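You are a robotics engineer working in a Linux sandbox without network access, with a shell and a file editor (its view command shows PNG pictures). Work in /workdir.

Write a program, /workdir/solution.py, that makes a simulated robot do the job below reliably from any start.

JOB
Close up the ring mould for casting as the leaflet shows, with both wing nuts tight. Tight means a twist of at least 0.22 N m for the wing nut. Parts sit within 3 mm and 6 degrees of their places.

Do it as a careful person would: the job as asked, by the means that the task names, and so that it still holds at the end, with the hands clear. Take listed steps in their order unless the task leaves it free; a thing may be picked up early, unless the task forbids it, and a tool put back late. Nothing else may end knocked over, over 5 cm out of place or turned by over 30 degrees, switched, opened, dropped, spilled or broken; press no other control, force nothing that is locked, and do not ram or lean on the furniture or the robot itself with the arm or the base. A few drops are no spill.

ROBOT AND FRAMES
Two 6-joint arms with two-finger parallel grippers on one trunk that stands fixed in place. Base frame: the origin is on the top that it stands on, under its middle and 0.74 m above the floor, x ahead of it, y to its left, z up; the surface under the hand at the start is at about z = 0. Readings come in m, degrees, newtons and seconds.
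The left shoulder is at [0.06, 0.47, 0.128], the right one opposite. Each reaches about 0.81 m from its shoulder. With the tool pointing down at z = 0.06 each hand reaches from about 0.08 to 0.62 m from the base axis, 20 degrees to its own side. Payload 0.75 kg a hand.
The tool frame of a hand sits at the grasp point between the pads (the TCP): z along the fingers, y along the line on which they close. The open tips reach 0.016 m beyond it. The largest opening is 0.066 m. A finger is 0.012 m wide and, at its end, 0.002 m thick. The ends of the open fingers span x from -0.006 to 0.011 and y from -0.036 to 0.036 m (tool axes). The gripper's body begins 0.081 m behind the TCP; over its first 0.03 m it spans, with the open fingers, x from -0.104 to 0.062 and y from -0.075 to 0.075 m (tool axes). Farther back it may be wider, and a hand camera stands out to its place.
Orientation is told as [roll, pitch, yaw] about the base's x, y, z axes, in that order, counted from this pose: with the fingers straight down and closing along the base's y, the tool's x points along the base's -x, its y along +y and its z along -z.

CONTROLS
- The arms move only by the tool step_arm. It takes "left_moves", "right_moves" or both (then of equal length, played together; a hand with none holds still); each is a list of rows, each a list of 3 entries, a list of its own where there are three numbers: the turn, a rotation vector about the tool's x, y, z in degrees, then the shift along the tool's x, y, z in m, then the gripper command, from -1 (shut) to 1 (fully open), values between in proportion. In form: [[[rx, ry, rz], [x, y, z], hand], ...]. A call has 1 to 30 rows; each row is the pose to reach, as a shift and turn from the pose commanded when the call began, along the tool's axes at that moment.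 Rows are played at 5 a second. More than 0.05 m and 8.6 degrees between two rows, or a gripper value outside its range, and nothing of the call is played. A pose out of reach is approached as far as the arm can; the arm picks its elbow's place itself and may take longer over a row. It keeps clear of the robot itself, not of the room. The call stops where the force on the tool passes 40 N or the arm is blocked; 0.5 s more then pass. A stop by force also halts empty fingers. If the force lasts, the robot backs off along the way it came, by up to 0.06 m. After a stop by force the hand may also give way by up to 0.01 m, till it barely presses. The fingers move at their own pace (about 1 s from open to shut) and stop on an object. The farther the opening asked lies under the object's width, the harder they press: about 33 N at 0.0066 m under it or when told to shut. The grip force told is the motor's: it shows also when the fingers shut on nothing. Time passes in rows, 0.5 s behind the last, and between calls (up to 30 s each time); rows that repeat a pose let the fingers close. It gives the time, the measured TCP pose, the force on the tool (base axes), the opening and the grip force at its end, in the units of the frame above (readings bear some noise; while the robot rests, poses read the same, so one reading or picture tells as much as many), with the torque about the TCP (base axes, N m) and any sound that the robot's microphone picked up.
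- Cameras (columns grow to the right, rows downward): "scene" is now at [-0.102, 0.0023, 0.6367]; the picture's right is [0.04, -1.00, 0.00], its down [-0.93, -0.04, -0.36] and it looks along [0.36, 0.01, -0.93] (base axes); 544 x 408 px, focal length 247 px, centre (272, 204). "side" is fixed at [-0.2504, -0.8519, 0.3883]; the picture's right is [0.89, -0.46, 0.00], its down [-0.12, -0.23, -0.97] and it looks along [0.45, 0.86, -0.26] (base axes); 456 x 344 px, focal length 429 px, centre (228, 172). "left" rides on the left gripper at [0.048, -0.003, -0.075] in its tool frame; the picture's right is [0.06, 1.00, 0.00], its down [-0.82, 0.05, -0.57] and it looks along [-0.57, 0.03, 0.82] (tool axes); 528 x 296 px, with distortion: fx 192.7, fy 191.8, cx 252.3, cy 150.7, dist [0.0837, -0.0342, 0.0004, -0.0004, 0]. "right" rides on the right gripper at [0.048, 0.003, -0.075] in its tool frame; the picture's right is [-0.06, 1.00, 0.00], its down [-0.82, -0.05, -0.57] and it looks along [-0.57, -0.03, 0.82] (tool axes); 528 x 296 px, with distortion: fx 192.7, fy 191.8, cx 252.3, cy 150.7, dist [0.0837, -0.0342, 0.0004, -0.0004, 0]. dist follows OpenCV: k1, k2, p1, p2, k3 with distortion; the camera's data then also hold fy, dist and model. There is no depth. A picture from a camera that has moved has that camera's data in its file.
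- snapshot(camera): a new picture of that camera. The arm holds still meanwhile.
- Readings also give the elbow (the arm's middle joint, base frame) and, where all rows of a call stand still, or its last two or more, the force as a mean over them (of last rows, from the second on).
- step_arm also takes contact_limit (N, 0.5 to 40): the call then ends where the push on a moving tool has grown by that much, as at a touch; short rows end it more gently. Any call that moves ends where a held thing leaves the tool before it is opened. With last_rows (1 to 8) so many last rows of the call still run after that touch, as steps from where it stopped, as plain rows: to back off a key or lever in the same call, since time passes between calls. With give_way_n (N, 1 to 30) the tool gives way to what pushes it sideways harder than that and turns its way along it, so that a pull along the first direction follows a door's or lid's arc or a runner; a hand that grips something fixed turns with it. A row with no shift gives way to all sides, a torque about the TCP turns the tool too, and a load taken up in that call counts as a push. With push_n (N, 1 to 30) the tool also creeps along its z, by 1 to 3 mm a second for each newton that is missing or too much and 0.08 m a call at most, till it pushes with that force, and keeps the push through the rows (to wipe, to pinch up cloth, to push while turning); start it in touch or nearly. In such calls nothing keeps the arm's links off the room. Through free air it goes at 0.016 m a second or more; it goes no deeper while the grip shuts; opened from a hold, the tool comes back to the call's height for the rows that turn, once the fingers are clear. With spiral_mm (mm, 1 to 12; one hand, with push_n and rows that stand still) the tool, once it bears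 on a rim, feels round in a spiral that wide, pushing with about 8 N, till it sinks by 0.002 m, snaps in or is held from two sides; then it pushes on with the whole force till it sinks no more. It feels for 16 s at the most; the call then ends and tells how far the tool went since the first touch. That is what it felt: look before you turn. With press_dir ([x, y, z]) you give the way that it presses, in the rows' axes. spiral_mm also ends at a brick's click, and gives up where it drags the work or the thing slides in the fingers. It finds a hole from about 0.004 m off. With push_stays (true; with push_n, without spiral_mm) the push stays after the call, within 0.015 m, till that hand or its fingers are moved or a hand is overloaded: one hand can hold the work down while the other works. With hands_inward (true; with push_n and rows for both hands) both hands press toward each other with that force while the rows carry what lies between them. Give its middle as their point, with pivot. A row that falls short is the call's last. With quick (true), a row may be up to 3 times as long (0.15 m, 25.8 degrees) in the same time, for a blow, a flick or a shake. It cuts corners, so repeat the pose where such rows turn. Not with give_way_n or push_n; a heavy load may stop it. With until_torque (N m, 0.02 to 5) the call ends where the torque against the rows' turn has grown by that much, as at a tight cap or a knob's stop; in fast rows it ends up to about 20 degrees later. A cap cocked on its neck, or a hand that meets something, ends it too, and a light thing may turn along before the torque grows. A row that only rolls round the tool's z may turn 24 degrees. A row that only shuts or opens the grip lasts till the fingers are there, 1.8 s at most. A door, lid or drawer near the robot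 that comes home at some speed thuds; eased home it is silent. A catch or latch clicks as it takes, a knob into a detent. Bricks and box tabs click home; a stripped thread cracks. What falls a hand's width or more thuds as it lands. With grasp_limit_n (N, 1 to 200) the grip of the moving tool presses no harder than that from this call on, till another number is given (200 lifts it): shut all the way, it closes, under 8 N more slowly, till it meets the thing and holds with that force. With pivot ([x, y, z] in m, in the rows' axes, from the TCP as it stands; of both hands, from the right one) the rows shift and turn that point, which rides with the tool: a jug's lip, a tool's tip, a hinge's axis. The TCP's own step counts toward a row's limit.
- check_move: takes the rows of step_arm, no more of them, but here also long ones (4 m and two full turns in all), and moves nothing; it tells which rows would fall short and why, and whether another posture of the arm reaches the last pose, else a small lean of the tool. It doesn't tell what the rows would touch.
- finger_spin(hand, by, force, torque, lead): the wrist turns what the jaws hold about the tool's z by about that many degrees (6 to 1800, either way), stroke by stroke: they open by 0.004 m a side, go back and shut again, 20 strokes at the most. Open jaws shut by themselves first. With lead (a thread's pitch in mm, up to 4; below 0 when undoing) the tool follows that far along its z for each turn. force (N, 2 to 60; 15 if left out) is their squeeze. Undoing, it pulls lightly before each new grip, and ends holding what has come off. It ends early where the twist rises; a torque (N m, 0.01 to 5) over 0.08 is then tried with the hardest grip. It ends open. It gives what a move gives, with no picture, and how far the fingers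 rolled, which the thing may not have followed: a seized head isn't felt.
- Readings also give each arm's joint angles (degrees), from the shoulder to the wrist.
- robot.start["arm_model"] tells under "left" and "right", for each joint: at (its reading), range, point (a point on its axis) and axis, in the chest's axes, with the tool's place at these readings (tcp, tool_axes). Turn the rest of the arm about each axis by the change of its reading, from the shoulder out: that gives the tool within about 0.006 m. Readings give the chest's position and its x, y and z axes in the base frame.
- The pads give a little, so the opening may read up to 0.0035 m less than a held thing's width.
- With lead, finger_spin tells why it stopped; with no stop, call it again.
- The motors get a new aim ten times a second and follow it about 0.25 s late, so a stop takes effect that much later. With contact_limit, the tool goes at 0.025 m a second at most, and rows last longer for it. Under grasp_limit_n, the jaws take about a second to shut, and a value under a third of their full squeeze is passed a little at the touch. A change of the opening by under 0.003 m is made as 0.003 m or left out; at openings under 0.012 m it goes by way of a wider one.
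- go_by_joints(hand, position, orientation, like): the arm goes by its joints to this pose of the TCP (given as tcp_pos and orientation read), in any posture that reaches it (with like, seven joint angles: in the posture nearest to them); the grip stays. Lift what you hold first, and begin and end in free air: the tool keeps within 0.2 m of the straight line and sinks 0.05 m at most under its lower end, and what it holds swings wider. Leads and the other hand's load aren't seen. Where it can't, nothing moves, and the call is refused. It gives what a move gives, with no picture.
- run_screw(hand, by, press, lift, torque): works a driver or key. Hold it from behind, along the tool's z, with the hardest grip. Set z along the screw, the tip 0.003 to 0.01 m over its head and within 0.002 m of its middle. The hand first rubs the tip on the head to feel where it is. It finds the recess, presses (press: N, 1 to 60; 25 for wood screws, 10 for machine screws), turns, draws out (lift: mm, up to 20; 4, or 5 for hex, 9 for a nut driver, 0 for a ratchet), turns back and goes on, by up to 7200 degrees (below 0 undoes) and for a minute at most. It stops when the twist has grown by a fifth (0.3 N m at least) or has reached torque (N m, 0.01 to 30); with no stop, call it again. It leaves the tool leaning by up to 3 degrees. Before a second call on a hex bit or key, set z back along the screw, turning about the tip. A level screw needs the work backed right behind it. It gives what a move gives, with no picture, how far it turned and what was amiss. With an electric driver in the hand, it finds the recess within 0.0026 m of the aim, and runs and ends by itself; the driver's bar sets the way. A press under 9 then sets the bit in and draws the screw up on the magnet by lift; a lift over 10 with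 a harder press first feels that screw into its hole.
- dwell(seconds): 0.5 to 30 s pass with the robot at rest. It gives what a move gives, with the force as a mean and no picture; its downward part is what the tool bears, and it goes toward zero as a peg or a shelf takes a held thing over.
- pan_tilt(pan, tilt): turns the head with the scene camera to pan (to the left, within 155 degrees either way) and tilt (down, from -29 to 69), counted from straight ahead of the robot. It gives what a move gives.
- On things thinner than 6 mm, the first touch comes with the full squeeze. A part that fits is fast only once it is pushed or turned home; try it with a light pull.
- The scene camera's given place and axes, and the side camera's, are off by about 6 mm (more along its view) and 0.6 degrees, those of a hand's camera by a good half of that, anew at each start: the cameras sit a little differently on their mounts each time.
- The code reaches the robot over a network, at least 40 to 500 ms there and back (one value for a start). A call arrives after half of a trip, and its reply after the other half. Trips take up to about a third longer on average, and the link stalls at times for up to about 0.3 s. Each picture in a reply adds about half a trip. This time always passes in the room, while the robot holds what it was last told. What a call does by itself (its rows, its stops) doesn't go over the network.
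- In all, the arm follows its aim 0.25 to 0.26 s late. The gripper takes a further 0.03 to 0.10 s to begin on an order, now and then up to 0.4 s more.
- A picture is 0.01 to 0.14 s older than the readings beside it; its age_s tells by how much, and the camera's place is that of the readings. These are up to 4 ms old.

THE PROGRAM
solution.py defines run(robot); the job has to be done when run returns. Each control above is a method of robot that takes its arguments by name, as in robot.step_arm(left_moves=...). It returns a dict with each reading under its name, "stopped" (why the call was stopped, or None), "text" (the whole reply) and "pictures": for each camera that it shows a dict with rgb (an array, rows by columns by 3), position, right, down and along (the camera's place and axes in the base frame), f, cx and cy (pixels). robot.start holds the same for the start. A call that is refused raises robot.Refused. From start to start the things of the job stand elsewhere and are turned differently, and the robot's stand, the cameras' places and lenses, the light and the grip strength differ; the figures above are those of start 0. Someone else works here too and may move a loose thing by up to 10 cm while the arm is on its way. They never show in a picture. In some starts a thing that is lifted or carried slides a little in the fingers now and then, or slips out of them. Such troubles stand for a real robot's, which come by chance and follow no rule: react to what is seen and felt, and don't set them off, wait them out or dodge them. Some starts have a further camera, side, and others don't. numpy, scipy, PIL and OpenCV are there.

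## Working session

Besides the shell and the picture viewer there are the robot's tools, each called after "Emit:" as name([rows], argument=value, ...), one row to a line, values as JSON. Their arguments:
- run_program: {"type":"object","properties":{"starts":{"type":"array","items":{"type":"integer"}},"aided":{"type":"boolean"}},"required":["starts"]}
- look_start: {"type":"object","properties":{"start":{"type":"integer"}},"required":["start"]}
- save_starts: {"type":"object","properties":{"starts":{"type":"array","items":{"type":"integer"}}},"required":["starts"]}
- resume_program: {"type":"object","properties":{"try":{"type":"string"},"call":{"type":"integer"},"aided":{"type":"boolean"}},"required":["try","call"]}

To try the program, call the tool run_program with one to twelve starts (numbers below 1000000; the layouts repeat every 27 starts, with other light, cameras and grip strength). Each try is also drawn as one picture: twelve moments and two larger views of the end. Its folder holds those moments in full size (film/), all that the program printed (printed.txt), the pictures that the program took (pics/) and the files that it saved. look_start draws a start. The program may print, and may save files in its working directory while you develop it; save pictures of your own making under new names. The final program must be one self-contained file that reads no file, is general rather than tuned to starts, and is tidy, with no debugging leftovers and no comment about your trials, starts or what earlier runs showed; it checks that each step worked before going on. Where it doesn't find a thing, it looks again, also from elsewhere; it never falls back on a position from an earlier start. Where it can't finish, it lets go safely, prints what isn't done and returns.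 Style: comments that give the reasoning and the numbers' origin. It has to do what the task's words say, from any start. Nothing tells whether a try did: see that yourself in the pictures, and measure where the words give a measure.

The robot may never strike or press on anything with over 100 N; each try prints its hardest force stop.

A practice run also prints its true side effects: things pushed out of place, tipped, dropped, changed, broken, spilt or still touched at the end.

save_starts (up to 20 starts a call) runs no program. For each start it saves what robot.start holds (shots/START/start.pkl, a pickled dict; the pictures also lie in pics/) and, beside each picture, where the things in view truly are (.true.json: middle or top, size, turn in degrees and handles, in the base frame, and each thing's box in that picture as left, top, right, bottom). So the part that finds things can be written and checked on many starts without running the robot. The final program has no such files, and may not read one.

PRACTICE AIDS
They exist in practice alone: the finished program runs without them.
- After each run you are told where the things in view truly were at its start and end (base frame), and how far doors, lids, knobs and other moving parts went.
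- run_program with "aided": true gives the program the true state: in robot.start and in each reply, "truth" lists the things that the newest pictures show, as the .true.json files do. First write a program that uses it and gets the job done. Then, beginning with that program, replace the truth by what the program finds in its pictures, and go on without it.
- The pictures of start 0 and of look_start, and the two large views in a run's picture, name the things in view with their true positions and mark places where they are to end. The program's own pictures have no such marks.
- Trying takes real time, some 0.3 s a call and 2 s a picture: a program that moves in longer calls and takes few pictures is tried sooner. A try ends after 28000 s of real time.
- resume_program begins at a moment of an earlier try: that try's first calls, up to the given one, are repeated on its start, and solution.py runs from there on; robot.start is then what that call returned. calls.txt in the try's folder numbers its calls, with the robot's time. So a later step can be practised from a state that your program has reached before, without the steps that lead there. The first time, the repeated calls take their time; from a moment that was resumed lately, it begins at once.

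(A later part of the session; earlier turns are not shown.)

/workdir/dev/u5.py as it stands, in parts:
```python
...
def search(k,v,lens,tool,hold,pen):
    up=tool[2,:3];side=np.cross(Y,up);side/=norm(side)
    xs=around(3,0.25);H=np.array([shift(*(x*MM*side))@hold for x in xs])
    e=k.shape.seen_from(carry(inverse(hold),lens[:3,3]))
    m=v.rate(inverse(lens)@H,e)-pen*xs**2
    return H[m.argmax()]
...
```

View /workdir/runs/043_start2710/film.png

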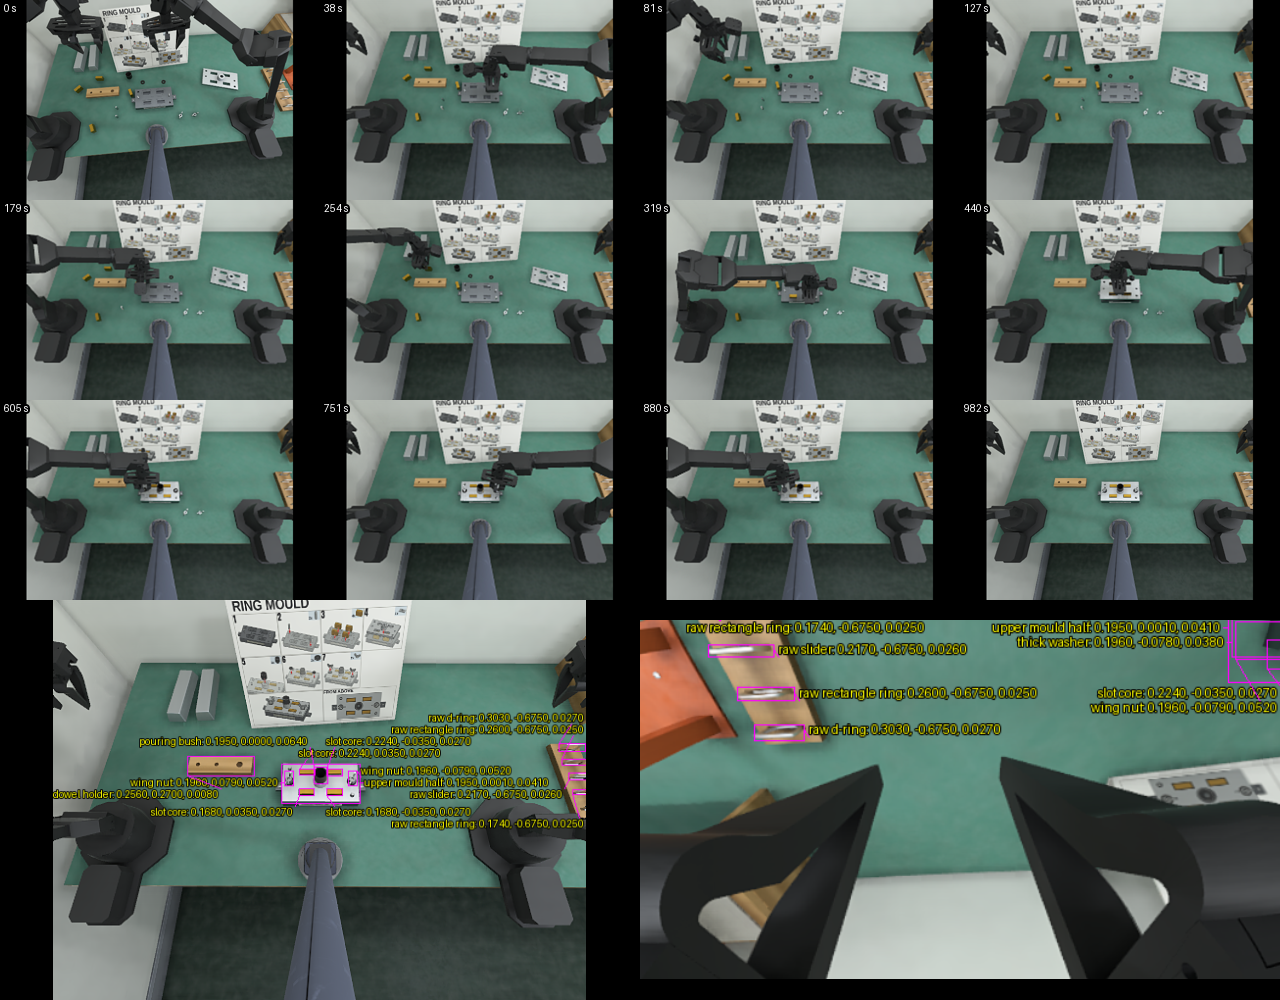

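Emit:
run_program(starts=[2719,2722,2724,2725,2705,2713], aided=false)

```text
start 2719: the program ran to its end; ended at 1139 s after 642 calls; force stops 0; side effects: none; picture: runs/044_start2719/film.png
truly, at the start (base frame, m): dowel pin middle [0.312, 0.322, 0.016], turned 36.0 degrees; dowel pin middle [0.15, 0.273, 0.016], turned -92.0 degrees; slot core middle [0.137, 0.156, 0.015], turned -26.0 degrees; slot core middle [0.019, 0.218, 0.015], turned -39.0 degrees; slot core middle [0.314, 0.136, 0.015], turned 79.0 degrees; slot core middle [0.09, 0.296, 0.015], turned -27.0 degrees; upper mould half middle [0.363, -0.376, 0.017], turned -97.0 degrees; pouring bush middle [0.3, -0.136, 0.02], turned 83.0 degrees; thick washer middle [0.018, 0.167, 0.003], turned 72.0 degrees; thick washer middle [0.032, -0.193, 0.003], turned 8.0 degrees; wing nut middle [-0.004, -0.244, 0.011], turned 49.0 degrees; wing nut middle [0.053, -0.269, 0.011], turned 45.0 degrees; mould leaflet middle [0.471, 0.065, 0.133], turned -86.0 degrees; dowel holder middle [0.256, 0.27, 0.008], turned -90.0 degrees; aluminium ingot middle [0.501, 0.345, 0.016], turned 3.0 degrees
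truly, at the end (base frame, m): dowel pin middle [0.233, 0.079, 0.028], turned -47.0 degrees; slot core middle [0.168, 0.035, 0.027], turned 90.0 degrees; slot core middle [0.224, 0.035, 0.027], turned -90.0 degrees; slot core middle [0.168, -0.035, 0.027], turned 90.0 degrees; slot core middle [0.224, -0.035, 0.027], turned 90.0 degrees; upper mould half middle [0.196, 0.0, 0.041], turned 90.0 degrees; pouring bush middle [0.196, 0.0, 0.064], turned -98.0 degrees; thick washer middle [0.195, 0.079, 0.038], turned 74.0 degrees; thick washer middle [0.196, -0.079, 0.038], turned -38.0 degrees; wing nut middle [0.196, -0.079, 0.052], turned 153.0 degrees; wing nut middle [0.196, 0.079, 0.052], turned -25.0 degrees; raw rectangle ring middle [0.26, -0.675, 0.025], turned -90.0 degrees; raw d-ring middle [0.303, -0.675, 0.027], turned -90.0 degrees; raw slider middle [0.217, -0.675, 0.026], turned -90.0 degrees; dowel holder middle [0.256, 0.27, 0.008], turned -90.0 degrees; raw rectangle ring middle [0.174, -0.675, 0.025], turned -90.0 degrees
The mould is closed and both wing nuts are tight.

start 2722: the program ran to its end; ended at 1170 s after 647 calls; force stops 0; side effects: none; picture: runs/044_start2722/film.png
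truly, at the start (base frame, m): dowel pin middle [0.313, 0.321, 0.016], turned -77.0 degrees; dowel pin middle [0.33, 0.136, 0.016], turned 34.0 degrees; slot core middle [0.325, 0.048, 0.015], turned 61.0 degrees; slot core middle [0.139, 0.16, 0.015], turned -154.0 degrees; slot core middle [0.207, 0.411, 0.015], turned 35.0 degrees; slot core middle [0.07, 0.337, 0.015], turned -3.0 degrees; upper mould half middle [0.274, -0.243, 0.017], turned 139.0 degrees; pouring bush middle [0.328, 0.41, 0.02], turned -23.0 degrees; thick washer middle [0.056, -0.137, 0.003], turned 151.0 degrees; thick washer middle [0.317, -0.102, 0.003], turned 32.0 degrees; wing nut middle [0.128, -0.204, 0.011], turned 175.0 degrees; wing nut middle [0.111, -0.147, 0.011], turned -37.0 degrees; mould leaflet middle [0.498, 0.012, 0.133], turned -91.0 degrees; dowel holder middle [0.256, 0.27, 0.008], turned -90.0 degrees; aluminium ingot middle [0.501, 0.345, 0.016], turned 3.0 degrees; aluminium ingot middle [0.496, 0.42, 0.016], turned -2.0 degrees
truly, at the end (base frame, m): dowel pin middle [0.159, -0.079, 0.028], turned 57.0 degrees; dowel pin middle [0.233, 0.079, 0.028], turned 7.0 degrees; slot core middle [0.168, 0.035, 0.027], turned 90.0 degrees; slot core middle [0.224, 0.035, 0.027], turned -90.0 degrees; slot core middle [0.224, -0.035, 0.027], turned -90.0 degrees; slot core middle [0.168, -0.035, 0.027], turned 90.0 degrees; upper mould half middle [0.195, 0.0, 0.041], turned 90.0 degrees; pouring bush middle [0.195, 0.0, 0.064], turned -8.0 degrees; thick washer middle [0.196, 0.078, 0.038], turned -90.0 degrees; thick washer middle [0.196, -0.079, 0.038], turned -153.0 degrees; wing nut middle [0.196, 0.079, 0.052], turned 156.0 degrees; wing nut middle [0.196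, -0.079, 0.052], turned -29.0 degrees; raw rectangle ring middle [0.26, -0.675, 0.025], turned -90.0 degrees; raw d-ring middle [0.303, -0.675, 0.027], turned -90.0 degrees; raw slider middle [0.217, -0.675, 0.026], turned -90.0 degrees; dowel holder middle [0.256, 0.27, 0.008], turned -90.0 degrees
The mould is closed and both wing nuts are tight.

start 2724: the program ran to its end; ended at 1495 s after 917 calls; force stops 0; side effects: none; picture: runs/044_start2724/film.png
truly, at the start (base frame, m): dowel pin middle [0.177, 0.089, 0.016], turned 7.0 degrees; dowel pin middle [0.112, 0.056, 0.016], turned -37.0 degrees; slot core middle [0.286, 0.08, 0.015], turned -180.0 degrees; slot core middle [0.262, -0.011, 0.015], turned -74.0 degrees; slot core middle [0.124, 0.278, 0.015], turned 72.0 degrees; slot core middle [0.211, -0.258, 0.015], turned -44.0 degrees; upper mould half middle [0.383, -0.424, 0.017], turned -42.0 degrees; pouring bush middle [0.301, -0.15, 0.02], turned -110.0 degrees; thick washer middle [0.014, -0.098, 0.003], turned -176.0 degrees; thick washer middle [0.12, -0.149, 0.003], turned -148.0 degrees; wing nut middle [0.12, -0.325, 0.011], turned 126.0 degrees; wing nut middle [0.233, -0.326, 0.011], turned 80.0 degrees; mould leaflet middle [0.466, -0.039, 0.133], turned -88.0 degrees; dowel holder middle [0.256, 0.22, 0.008], turned -90.0 degrees; raw d-ring middle [0.303, -0.725, 0.027], turned -90.0 degrees; aluminium ingot middle [0.501, 0.295, 0.016], turned 3.0 degrees
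truly, at the end (base frame, m): dowel pin middle [0.159, -0.129, 0.028], turned -127.0 degrees; dowel pin middle [0.233, 0.029, 0.028], turned 127.0 degrees; slot core middle [0.168, -0.085, 0.027], turned -90.0 degrees; slot core middle [0.224, -0.085, 0.027], turned -90.0 degrees; slot core middle [0.168, -0.015, 0.027], turned 90.0 degrees; slot core middle [0.224, -0.015, 0.027], turned -90.0 degrees; upper mould half middle [0.196, -0.051, 0.041], turned -90.0 degrees; pouring bush middle [0.197, -0.051, 0.064], turned 86.0 degrees; thick washer middle [0.196, 0.029, 0.038], turned 113.0 degrees; thick washer middle [0.196, -0.128, 0.038], turned 170.0 degrees; wing nut middle [0.196, -0.129, 0.051], turned -38.0 degrees; wing nut middle [0.196, 0.029, 0.052], turned -32.0 degrees; raw rectangle ring middle [0.26, -0.725, 0.025], turned -90.0 degrees; raw d-ring middle [0.303, -0.725, 0.027], turned -90.0 degrees; raw slider middle [0.217, -0.725, 0.026], turned -90.0 degrees; raw rectangle ring middle [0.174, -0.725, 0.025], turned -90.0 degrees
The mould is closed and both wing nuts are tight.

start 2725: the program ran to its end; ended at 1101 s after 666 calls; force stops 0; side effects: none; picture: runs/044_start2725/film.png
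truly, at the start (base frame, m): dowel pin middle [0.283, 0.153, 0.016], turned 59.0 degrees; dowel pin middle [0.289, -0.005, 0.016], turned -126.0 degrees; slot core middle [0.079, 0.142, 0.015], turned -77.0 degrees; slot core middle [0.334, 0.0, 0.015], turned 87.0 degrees; slot core middle [0.152, 0.315, 0.015], turned -68.0 degrees; slot core middle [0.146, 0.226, 0.015], turned 100.0 degrees; upper mould half middle [0.209, -0.283, 0.017], turned -23.0 degrees; pouring bush middle [0.008, 0.087, 0.02], turned 141.0 degrees; thick washer middle [0.212, 0.153, 0.003], turned -101.0 degrees; thick washer middle [0.229, -0.146, 0.003], turned -2.0 degrees; wing nut middle [0.075, -0.088, 0.011], turned -74.0 degrees; wing nut middle [0.049, -0.177, 0.011], turned 76.0 degrees; mould leaflet middle [0.513, -0.109, 0.133], turned -90.0 degrees; dowel holder middle [0.256, 0.27, 0.008], turned -90.0 degrees; aluminium ingot middle [0.501, 0.345, 0.016], turned 3.0 degrees; aluminium ingot middle [0.496, 0.42, 0.016], turned -2.0 degrees
truly, at the end (base frame, m): dowel pin middle [0.233, 0.079, 0.028], turned 163.0 degrees; dowel pin middle [0.159, -0.079, 0.028], turned 71.0 degrees; slot core middle [0.224, 0.035, 0.027], turned -90.0 degrees; slot core middle [0.168, -0.035, 0.027], turned -90.0 degrees; slot core middle [0.224, -0.035, 0.027], turned -90.0 degrees; slot core middle [0.168, 0.035, 0.027], turned 90.0 degrees; upper mould half middle [0.196, -0.001, 0.041], turned -90.0 degrees; pouring bush middle [0.196, -0.001, 0.064], turned 111.0 degrees; thick washer middle [0.196, 0.08, 0.038], turned -148.0 degrees; thick washer middle [0.196, -0.079, 0.038], turned 72.0 degrees; wing nut middle [0.196, 0.079, 0.052], turned -176.0 degrees; wing nut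 middle [0.196, -0.079, 0.052], turned -30.0 degrees; raw rectangle ring middle [0.26, -0.675, 0.025], turned -90.0 degrees; raw d-ring middle [0.303, -0.675, 0.027], turned -90.0 degrees; raw slider middle [0.217, -0.675, 0.026], turned -90.0 degrees; dowel holder middle [0.256, 0.27, 0.008], turned -90.0 degrees
The mould is closed and both wing nuts are tight.

start 2705: the program ran to its end; ended at 1045 s after 620 calls; force stops 0; side effects: none; picture: runs/044_start2705/film.png
truly, at the start (base frame, m): dowel pin middle [0.046, 0.223, 0.016], turned 64.0 degrees; slot core middle [0.3, 0.321, 0.015], turned -61.0 degrees; slot core middle [0.114, 0.162, 0.015], turned 177.0 degrees; slot core middle [-0.048, 0.11, 0.015], turned 115.0 degrees; slot core middle [0.212, 0.174, 0.015], turned -97.0 degrees; upper mould half middle [0.252, -0.327, 0.017], turned 119.0 degrees; pouring bush middle [0.211, 0.443, 0.02], turned 4.0 degrees; thick washer middle [0.087, -0.267, 0.003], turned 66.0 degrees; thick washer middle [0.073, 0.084, 0.003], turned -129.0 degrees; wing nut middle [-0.043, -0.1, 0.011], turned 173.0 degrees; wing nut middle [0.195, -0.113, 0.011], turned 11.0 degrees; mould leaflet middle [0.381, 0.021, 0.133], turned -91.0 degrees; aluminium ingot middle [0.451, 0.395, 0.016], turned 3.0 degrees; dowel holder middle [0.206, 0.32, 0.008], turned -90.0 degrees; aluminium ingot middle [0.446, 0.47, 0.016], turned -2.0 degrees
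truly, at the end (base frame, m): dowel pin middle [0.183, 0.129, 0.028], turned 64.0 degrees; slot core middle [0.174, 0.085, 0.027], turned 90.0 degrees; slot core middle [0.118, 0.015, 0.027], turned -90.0 degrees; slot core middle [0.118, 0.085, 0.027], turned -90.0 degrees; slot core middle [0.174, 0.015, 0.027], turned -90.0 degrees; upper mould half middle [0.146, 0.051, 0.041], turned 90.0 degrees; pouring bush middle [0.146, 0.051, 0.064], turned 34.0 degrees; thick washer middle [0.146, -0.028, 0.038], turned -24.0 degrees; thick washer middle [0.146, 0.13, 0.038], turned 51.0 degrees; wing nut middle [0.146, 0.129, 0.052], turned 180.0 degrees; wing nut middle [0.146, -0.029, 0.052], turned -23.0 degrees; raw d-ring middle [0.253, -0.625, 0.027], turned -90.0 degrees; raw rectangle ring middle [0.21, -0.625, 0.025], turned -90.0 degrees; raw slider middle [0.167, -0.625, 0.026], turned -90.0 degrees; dowel holder middle [0.206, 0.32, 0.008], turned -90.0 degrees; aluminium ingot middle [0.446, 0.47, 0.016], turned -2.0 degrees
The mould is closed and both wing nuts are tight.

start 2713: the program ran to its end; ended at 1358 s after 654 calls; force stops 0; side effects: none; picture: runs/044_start2713/film.png
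truly, at the start (base frame, m): slot core middle [0.316, 0.435, 0.015], turned -156.0 degrees; slot core middle [0.117, 0.305, 0.015], turned 15.0 degrees; slot core middle [0.0, 0.241, 0.015], turned -111.0 degrees; slot core middle [0.039, 0.108, 0.015], turned -93.0 degrees; upper mould half middle [0.304, -0.325, 0.017], turned 152.0 degrees; pouring bush middle [0.25, 0.21, 0.02], turned -90.0 degrees; thick washer middle [0.152, -0.241, 0.003], turned -11.0 degrees; thick washer middle [0.128, 0.212, 0.003], turned 87.0 degrees; wing nut middle [0.173, -0.13, 0.011], turned 47.0 degrees; wing nut middle [-0.019, -0.311, 0.011], turned -93.0 degrees; raw d-ring middle [0.253, -0.625, 0.027], turned -90.0 degrees; aluminium ingot middle [0.446, 0.47, 0.016], turned -2.0 degrees; aluminium ingot middle [0.451, 0.395, 0.016], turned 3.0 degrees; raw rectangle ring middle [0.21, -0.625, 0.025], turned -90.0 degrees; dowel holder middle [0.206, 0.32, 0.008], turned -90.0 degrees; raw slider middle [0.167, -0.625, 0.026], turned -90.0 degrees
truly, at the end (base frame, m): dowel pin middle [0.183, 0.129, 0.028], turned -14.0 degrees; slot core middle [0.174, 0.015, 0.027], turned -90.0 degrees; slot core middle [0.118, 0.085, 0.027], turned 90.0 degrees; slot core middle [0.174, 0.085, 0.027], turned -90.0 degrees; slot core middle [0.118, 0.015, 0.027], turned -90.0 degrees; upper mould half middle [0.146, 0.05, 0.041], turned 90.0 degrees; pouring bush middle [0.146, 0.049, 0.064], turned -75.0 degrees; thick washer middle [0.146, 0.128, 0.038], turned -165.0 degrees; wing nut middle [0.146, -0.029, 0.052], turned -18.0 degrees; wing nut middle [0.146, 0.129, 0.052], turned 3.0 degrees; raw d-ring middle [0.253, -0.625, 0.027], turned -90.0 degrees; raw rectangle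 ring middle [0.21, -0.625, 0.025], turned -90.0 degrees; dowel holder middle [0.206, 0.32, 0.008], turned -90.0 degrees; raw slider middle [0.167, -0.625, 0.026], turned -90.0 degrees; aluminium ingot middle [0.446, 0.47, 0.016], turned -2.0 degrees; raw rectangle ring middle [0.124, -0.625, 0.025], turned -90.0 degrees
The mould is closed and both wing nuts are tight.
```

```bash
cd /workdir; ls runs/044_start2724 | head -20; ls runs/044_start2724/pics | tail -5; head -5 runs/044_start2724/calls.txt; for d in runs/04[34]_*; do echo $d $(wc -l < $d/calls.txt) $(ls $d/pics | grep -c png) $(awk '{print $4}' $d/calls.txt | sort | uniq -c | tr '\n' ' '); grep -i -E "stop|left the" $d/calls.txt | head -3; done; cat runs/044_start2724/printed.txt
```

```text
calls.txt
film
film.png
pics
printed.txt
solution.py
900_left.png
904_right.json
904_right.png
976_right.json
976_right.png
1 1.2 s go_by_joints
2 2.7 s step_arm
3 4.2 s step_arm
4 5.0 s go_by_joints
5 8.4 s step_arm
runs/043_start2709 691 79 7 go_by_joints 1 pan_tilt 75 snapshot 608 step_arm
runs/043_start2710 590 77 6 go_by_joints 1 pan_tilt 73 snapshot 510 step_arm
runs/043_start2714 632 86 5 go_by_joints 1 pan_tilt 82 snapshot 544 step_arm
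runs/043_start2715 599 79 5 go_by_joints 1 pan_tilt 75 snapshot 518 step_arm
runs/043_start2716 556 77 6 go_by_joints 1 pan_tilt 73 snapshot 476 step_arm
runs/043_start2718 563 73 4 go_by_joints 1 pan_tilt 69 snapshot 489 step_arm
runs/044_start2705 620 81 5 go_by_joints 1 pan_tilt 77 snapshot 537 step_arm
runs/044_start2713 654 87 8 go_by_joints 1 pan_tilt 83 snapshot 562 step_arm
runs/044_start2719 642 83 5 go_by_joints 1 pan_tilt 79 snapshot 557 step_arm
runs/044_start2722 647 97 4 go_by_joints 1 pan_tilt 93 snapshot 549 step_arm
runs/044_start2724 917 110 8 go_by_joints 1 pan_tilt 106 snapshot 802 step_arm
runs/044_start2725 666 89 5 go_by_joints 1 pan_tilt 85 snapshot 575 step_arm
The mould is closed and both wing nuts are tight.
```

```bash
cd /workdir; cat > dev/u23.py <<'E'
import cv2,glob,numpy as np,re
rows=[]
for d in ('043_start2710','044_start2719','044_start2705','044_start2713'):
    P=sorted(glob.glob('/workdir/runs/%s/pics/*.png'%d),key=lambda p:int(re.findall(r'/(\d+)_',p)[-1]))
    ims=[]
    for p in (P[-5],P[-1]):
        im=cv2.imread(p);im=(255*(im/255.)**0.75).astype(np.uint8)
        im=cv2.resize(im,None,fx=1.25,fy=1.25,interpolation=cv2.INTER_CUBIC);cv2.putText(im,d[-4:]+' '+p.split('/')[-1],(5,18),0,.55,(0,255,255),2);ims.append(im)
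    rows.append(np.hstack(ims))
cv2.imwrite('/workdir/v/a.png',np.vstack(rows))
E
python3 dev/u23.py; for d in runs/04[34]_*; do echo $d $(grep go_by_joints $d/calls.txt | awk '{print $1"@"$2}' | tr '\n' ' '); done
```

```text
runs/043_start2709 1@1.2 4@7.1 14@28.1 199@308.5 235@358.3 616@922.0 689@1052.9
runs/043_start2710 1@1.2 4@8.2 245@430.1 411@657.9 518@845.6 588@977.9
runs/043_start2714 1@1.3 4@8.1 470@943.9 558@1124.6 630@1274.5
runs/043_start2715 1@1.3 4@6.7 221@369.7 526@845.4 597@980.4
runs/043_start2716 1@1.2 4@9.7 108@254.3 241@494.6 483@963.1 554@1120.8
runs/043_start2718 1@1.2 4@7.6 488@851.4 560@995.0
runs/044_start2705 1@1.2 4@8.2 267@406.6 543@904.4 618@1041.3
runs/044_start2713 1@1.4 3@4.4 8@15.5 270@563.9 300@609.4 376@749.5 577@1183.2 652@1353.0
runs/044_start2719 1@1.3 4@6.9 459@794.6 568@994.4 640@1134.2
runs/044_start2722 1@1.3 4@7.3 574@1034.9 645@1165.8
runs/044_start2724 1@1.2 4@5.0 24@57.9 40@105.6 78@166.3 265@423.7 840@1334.5 914@1487.1
runs/044_start2725 1@1.2 4@6.3 254@465.6 593@967.4 664@1096.8
```

View /workdir/v/a.png

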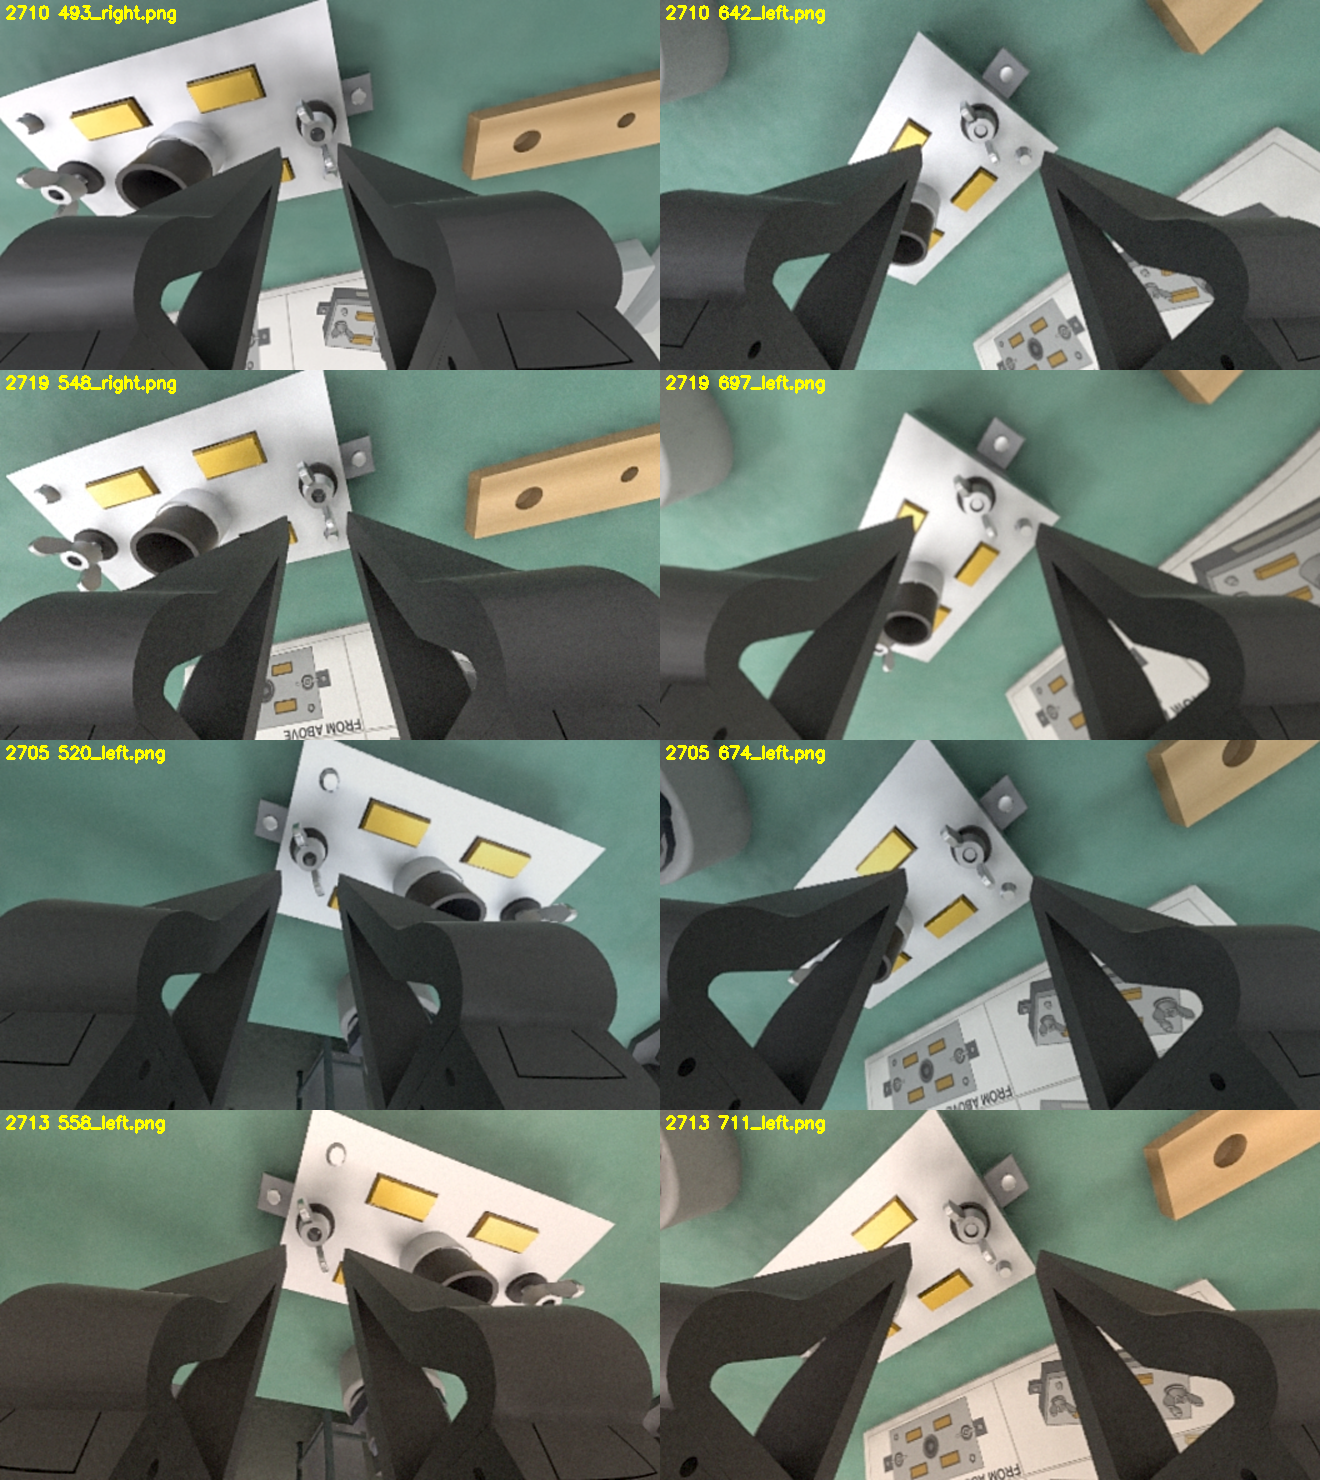

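```bash
cd /workdir; cat > dev/u24.py <<'E'
import cv2,glob,numpy as np,re,sys
rows=[]
for d in sorted(glob.glob('/workdir/runs/04[34]_*')):
    P=sorted((p for p in glob.glob(d+'/pics/*.png') if not re.search(r'/000_',p)),key=lambda p:int(re.findall(r'/(\d+)_',p)[-1]))
    C=[l.split() for l in open(d+'/calls.txt')]
    S=[int(c[0]) for c in C if c[3]=='snapshot'];G=[int(c[0]) for c in C if c[3]=='go_by_joints'][2:-2]
    assert len(S)==len(P),(d,len(S),len(P))
    for g in G:
        k=int(np.searchsorted(S,g));ims=[]
        for j in range(k-2,k+3):
            j=max(j,0);im=cv2.imread(P[j]);im=(255*(im/255.)**0.75).astype(np.uint8)
            im=cv2.resize(im[:200,84:444] if im.shape[0]<300 else im,(324,180),interpolation=cv2.INTER_AREA)
            cv2.putText(im,'%s g%d c%d'%(d[-4:],g,S[j]),(3,14),0,.45,(0,255,255) if j<k else (0,0,255),1);ims.append(im)
        rows.append(np.hstack(ims))
print(len(rows))
for i in range(0,len(rows),7): cv2.imwrite('/workdir/v/s%d.png'%(i//7),np.vstack(rows[i:i+7]))
E
python3 dev/u24.py
```

```text
20
```

View /workdir/v/s0.png

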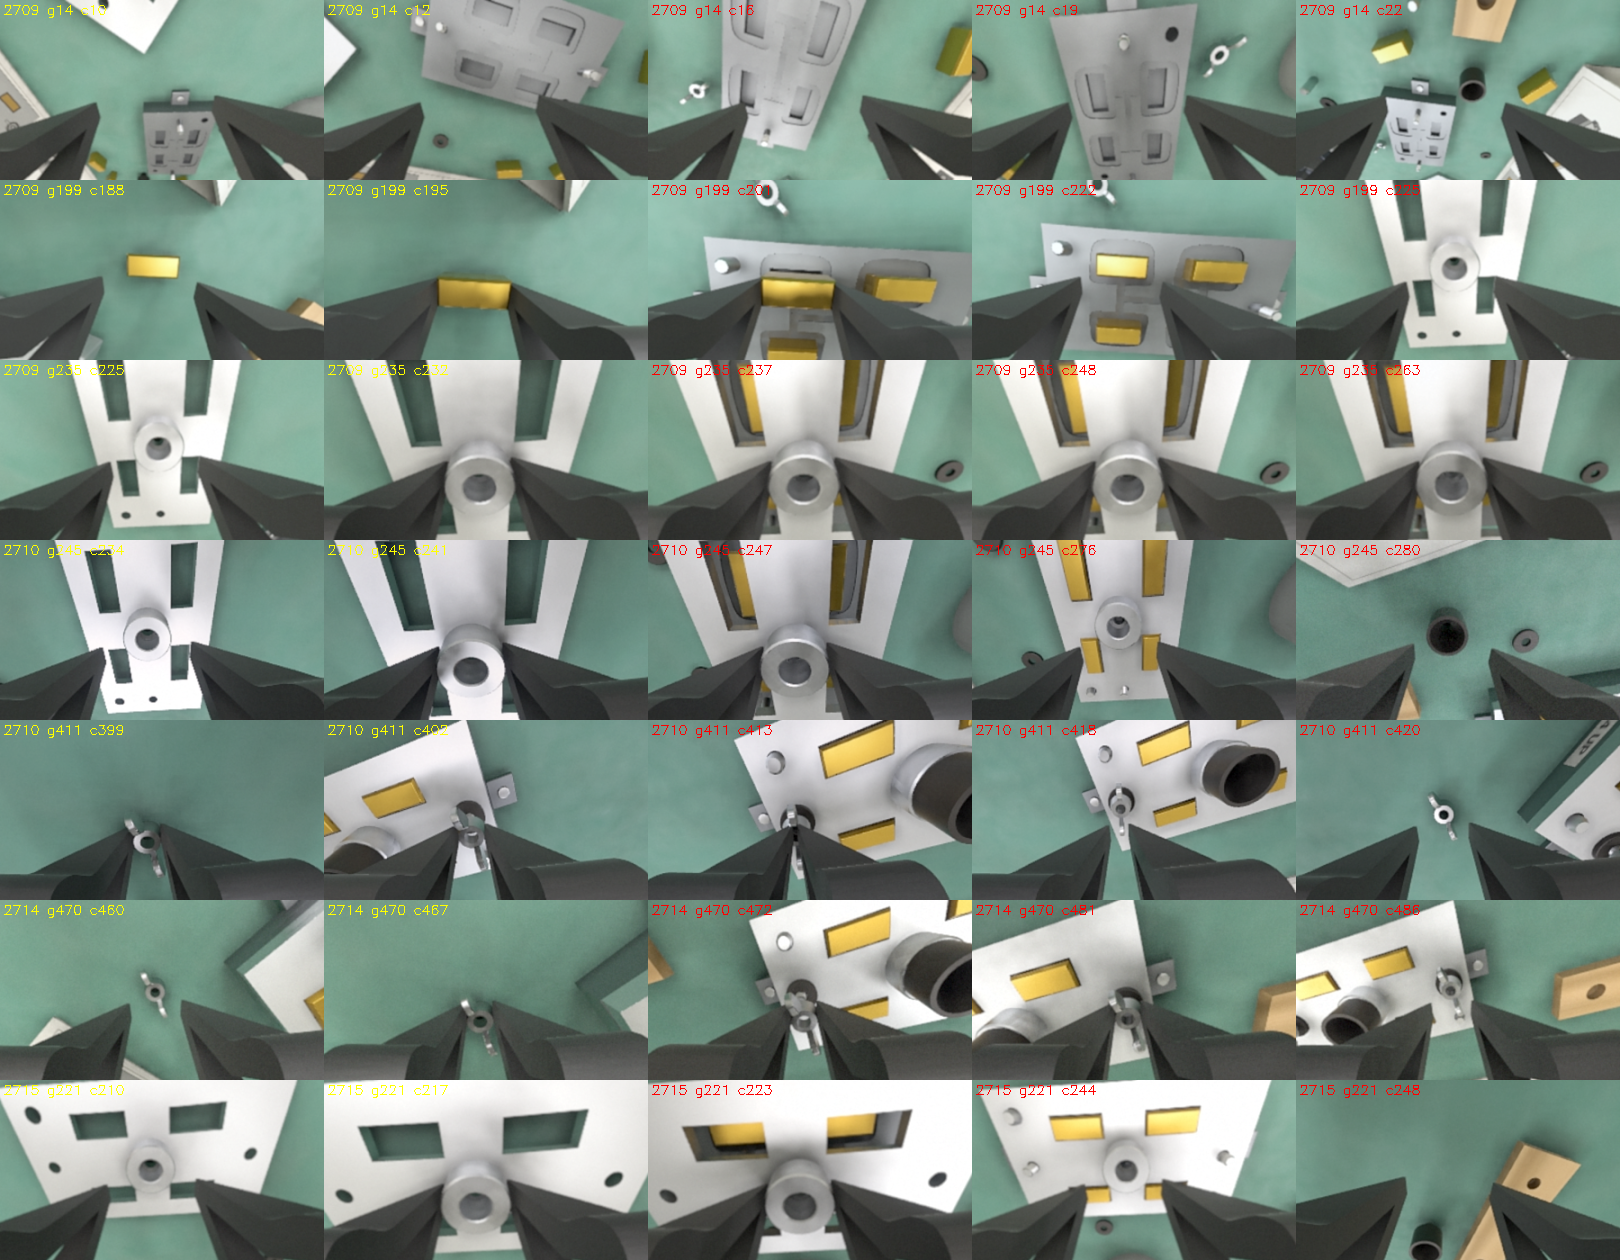

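View /workdir/v/s1.png

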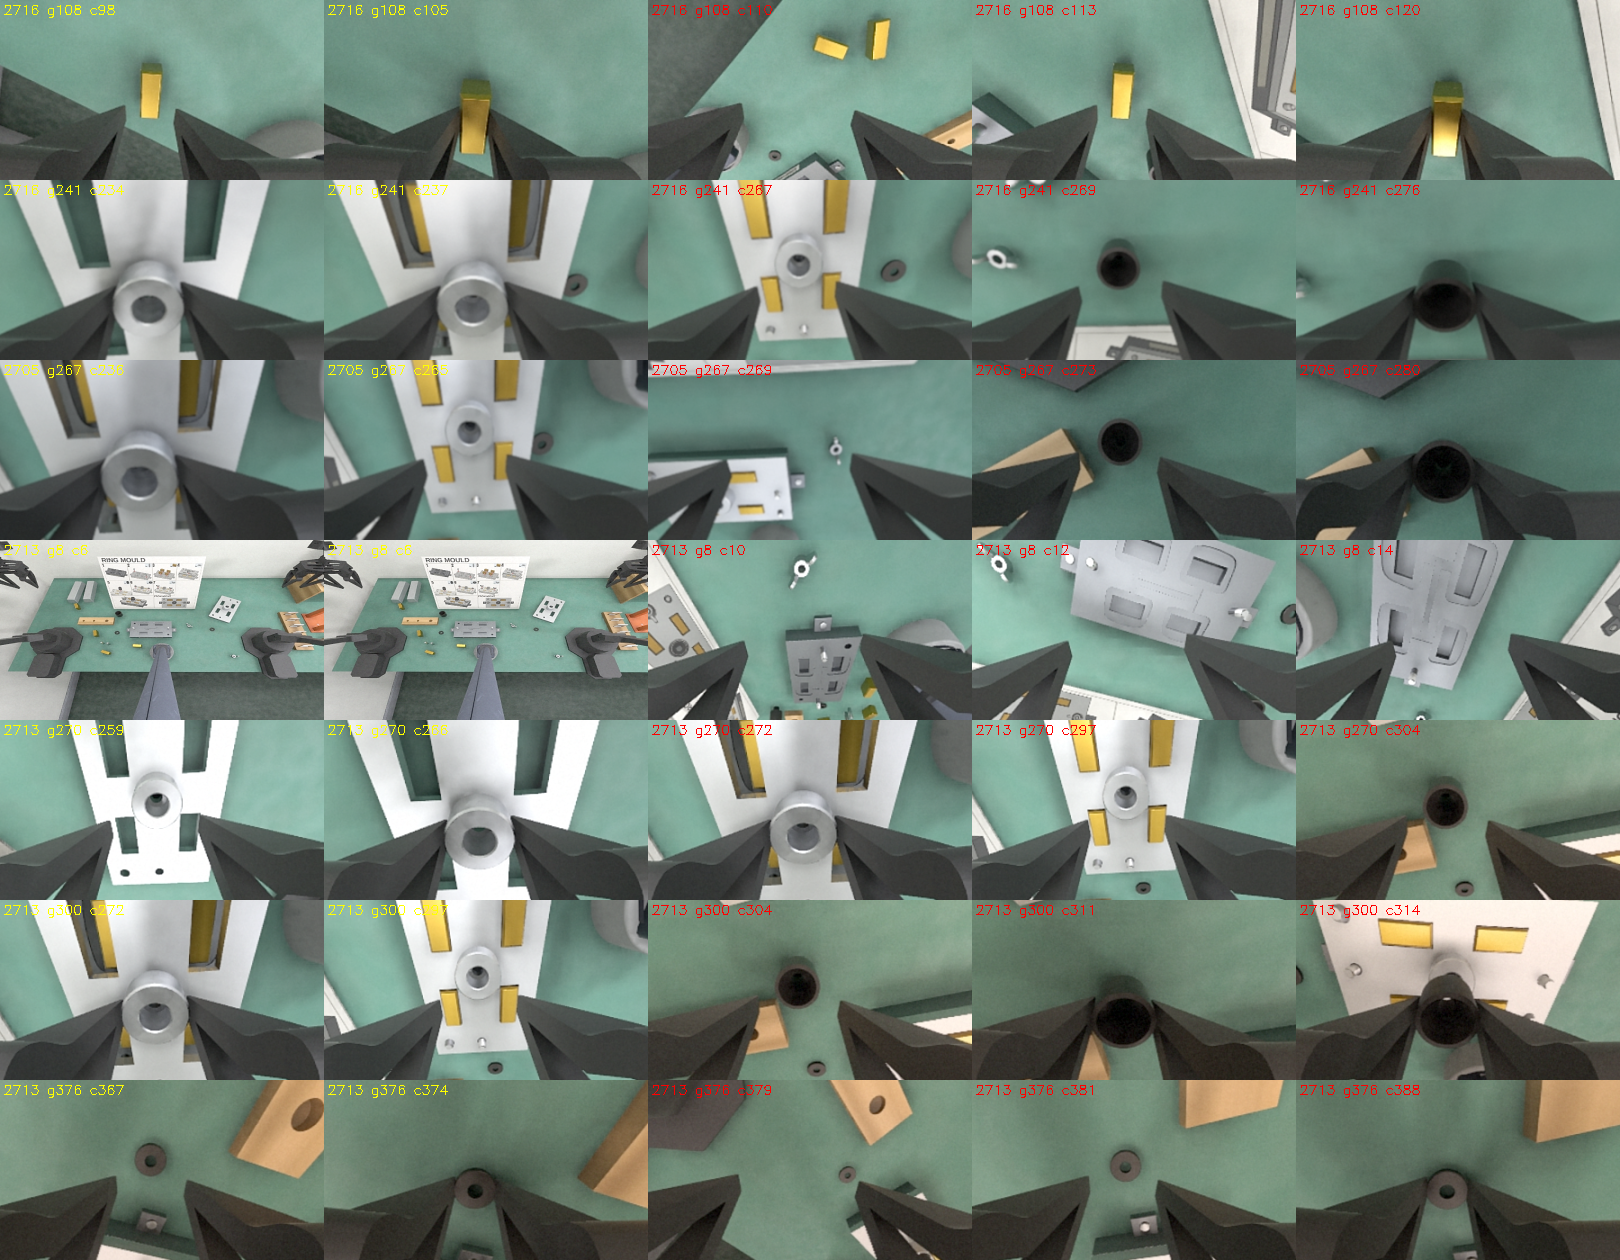

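View /workdir/v/s2.png

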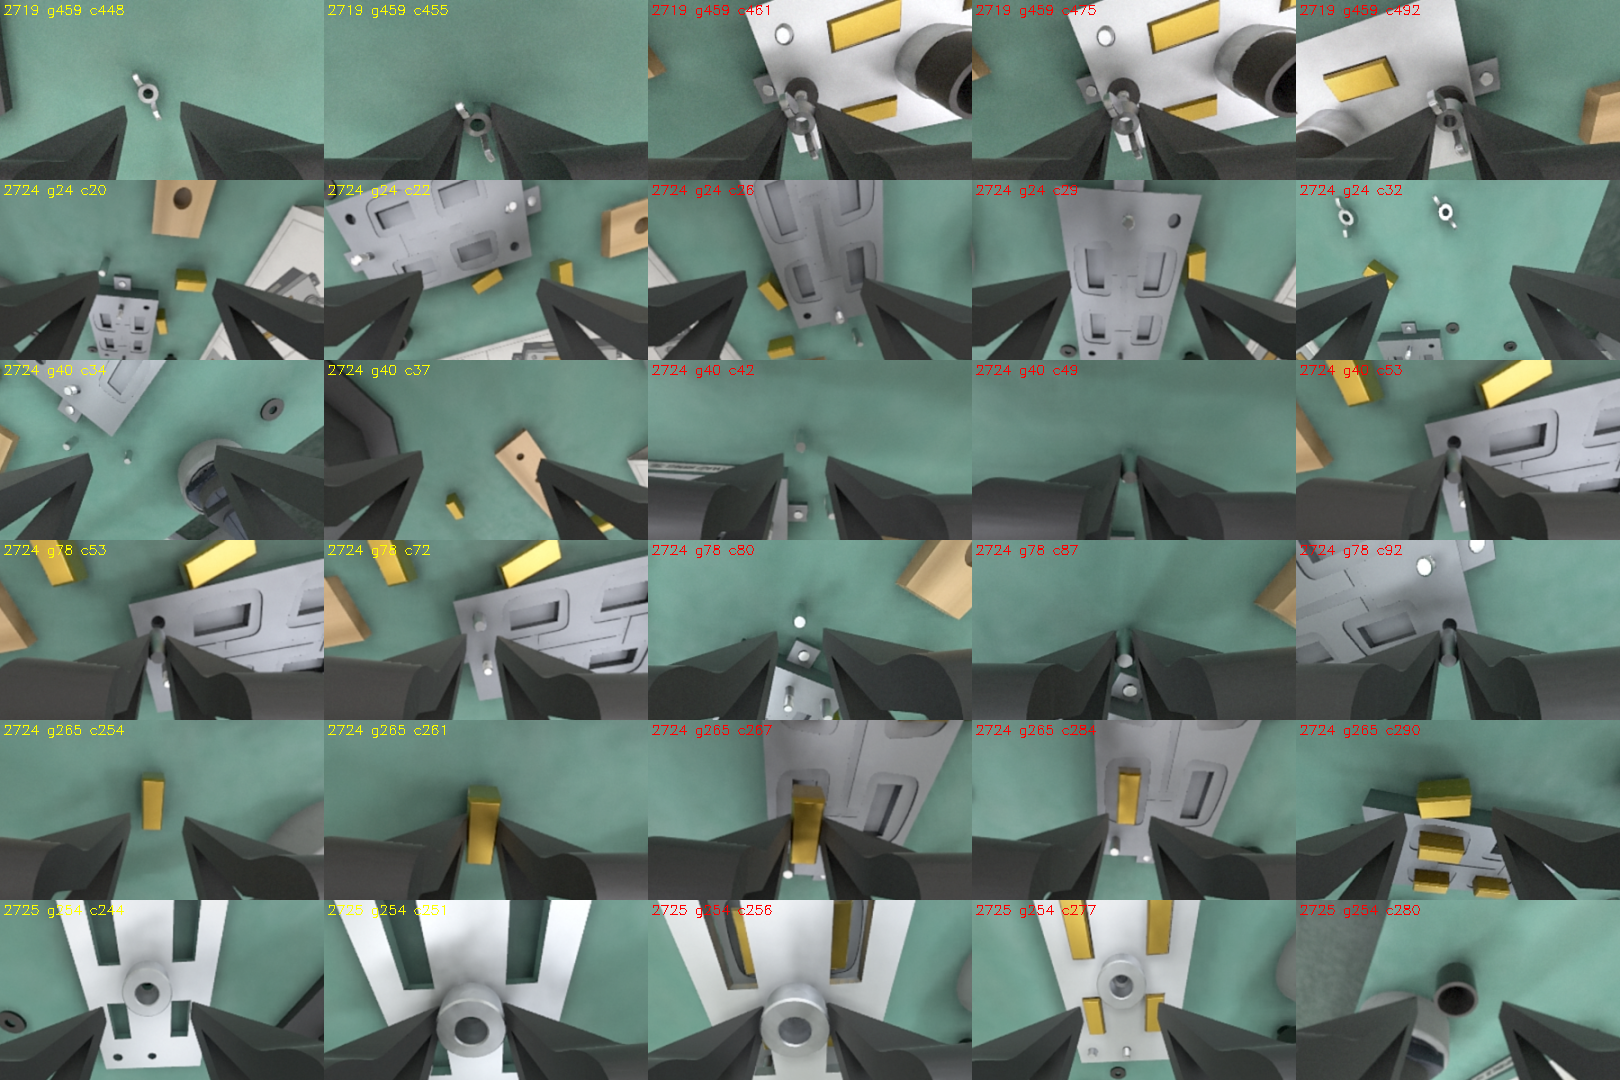

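```bash
cd /workdir; cat > dev/u25.py <<'E'
import cv2,glob,numpy as np,re,sys
def load(d):
    P=sorted((p for p in glob.glob(d+'/pics/*.png') if not re.search(r'/000_',p)),key=lambda p:int(re.findall(r'/(\d+)_',p)[-1]))
    C=[l.split() for l in open(d+'/calls.txt')]
    return P,[int(c[0]) for c in C if c[3]=='snapshot']
def tile(p,t,size=(160,100)):
    im=cv2.imread(p);im=(255*(im/255.)**0.75).astype(np.uint8)
    im=cv2.resize(im[:200,104:424],size,interpolation=cv2.INTER_AREA);cv2.putText(im,t,(3,12),0,.4,(0,255,255),1);return im
rows=[]
for d in sorted(glob.glob('/workdir/runs/04[34]_*')):
    P,S=load(d);picks=[k for k in range(1,len(S)) if S[k]-S[k-1]==7];print(d[-4:],len(picks))
    ims=[tile(P[k-1],'%s %d'%(d[-4:],S[k-1]),(104,80)) for k in picks];rows.append(np.hstack((ims+[ims[0]*0]*17)[:17]))
cv2.imwrite('/workdir/v/b.png',np.vstack(rows))
P,S=load('/workdir/runs/044_start2724');ims=[tile(p,str(s)) for p,s in zip(P,S)][10:]
cv2.imwrite('/workdir/v/a.png',np.vstack([np.hstack((ims[i:i+10]+[ims[0]*0]*10)[:10]) for i in range(0,len(ims),10)]))
E
python3 dev/u25.py
```

```text
2709 13
2710 12
2714 12
2715 12
2716 13
2718 12
2705 14
2713 15
2719 12
2722 12
2724 17
2725 13
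```

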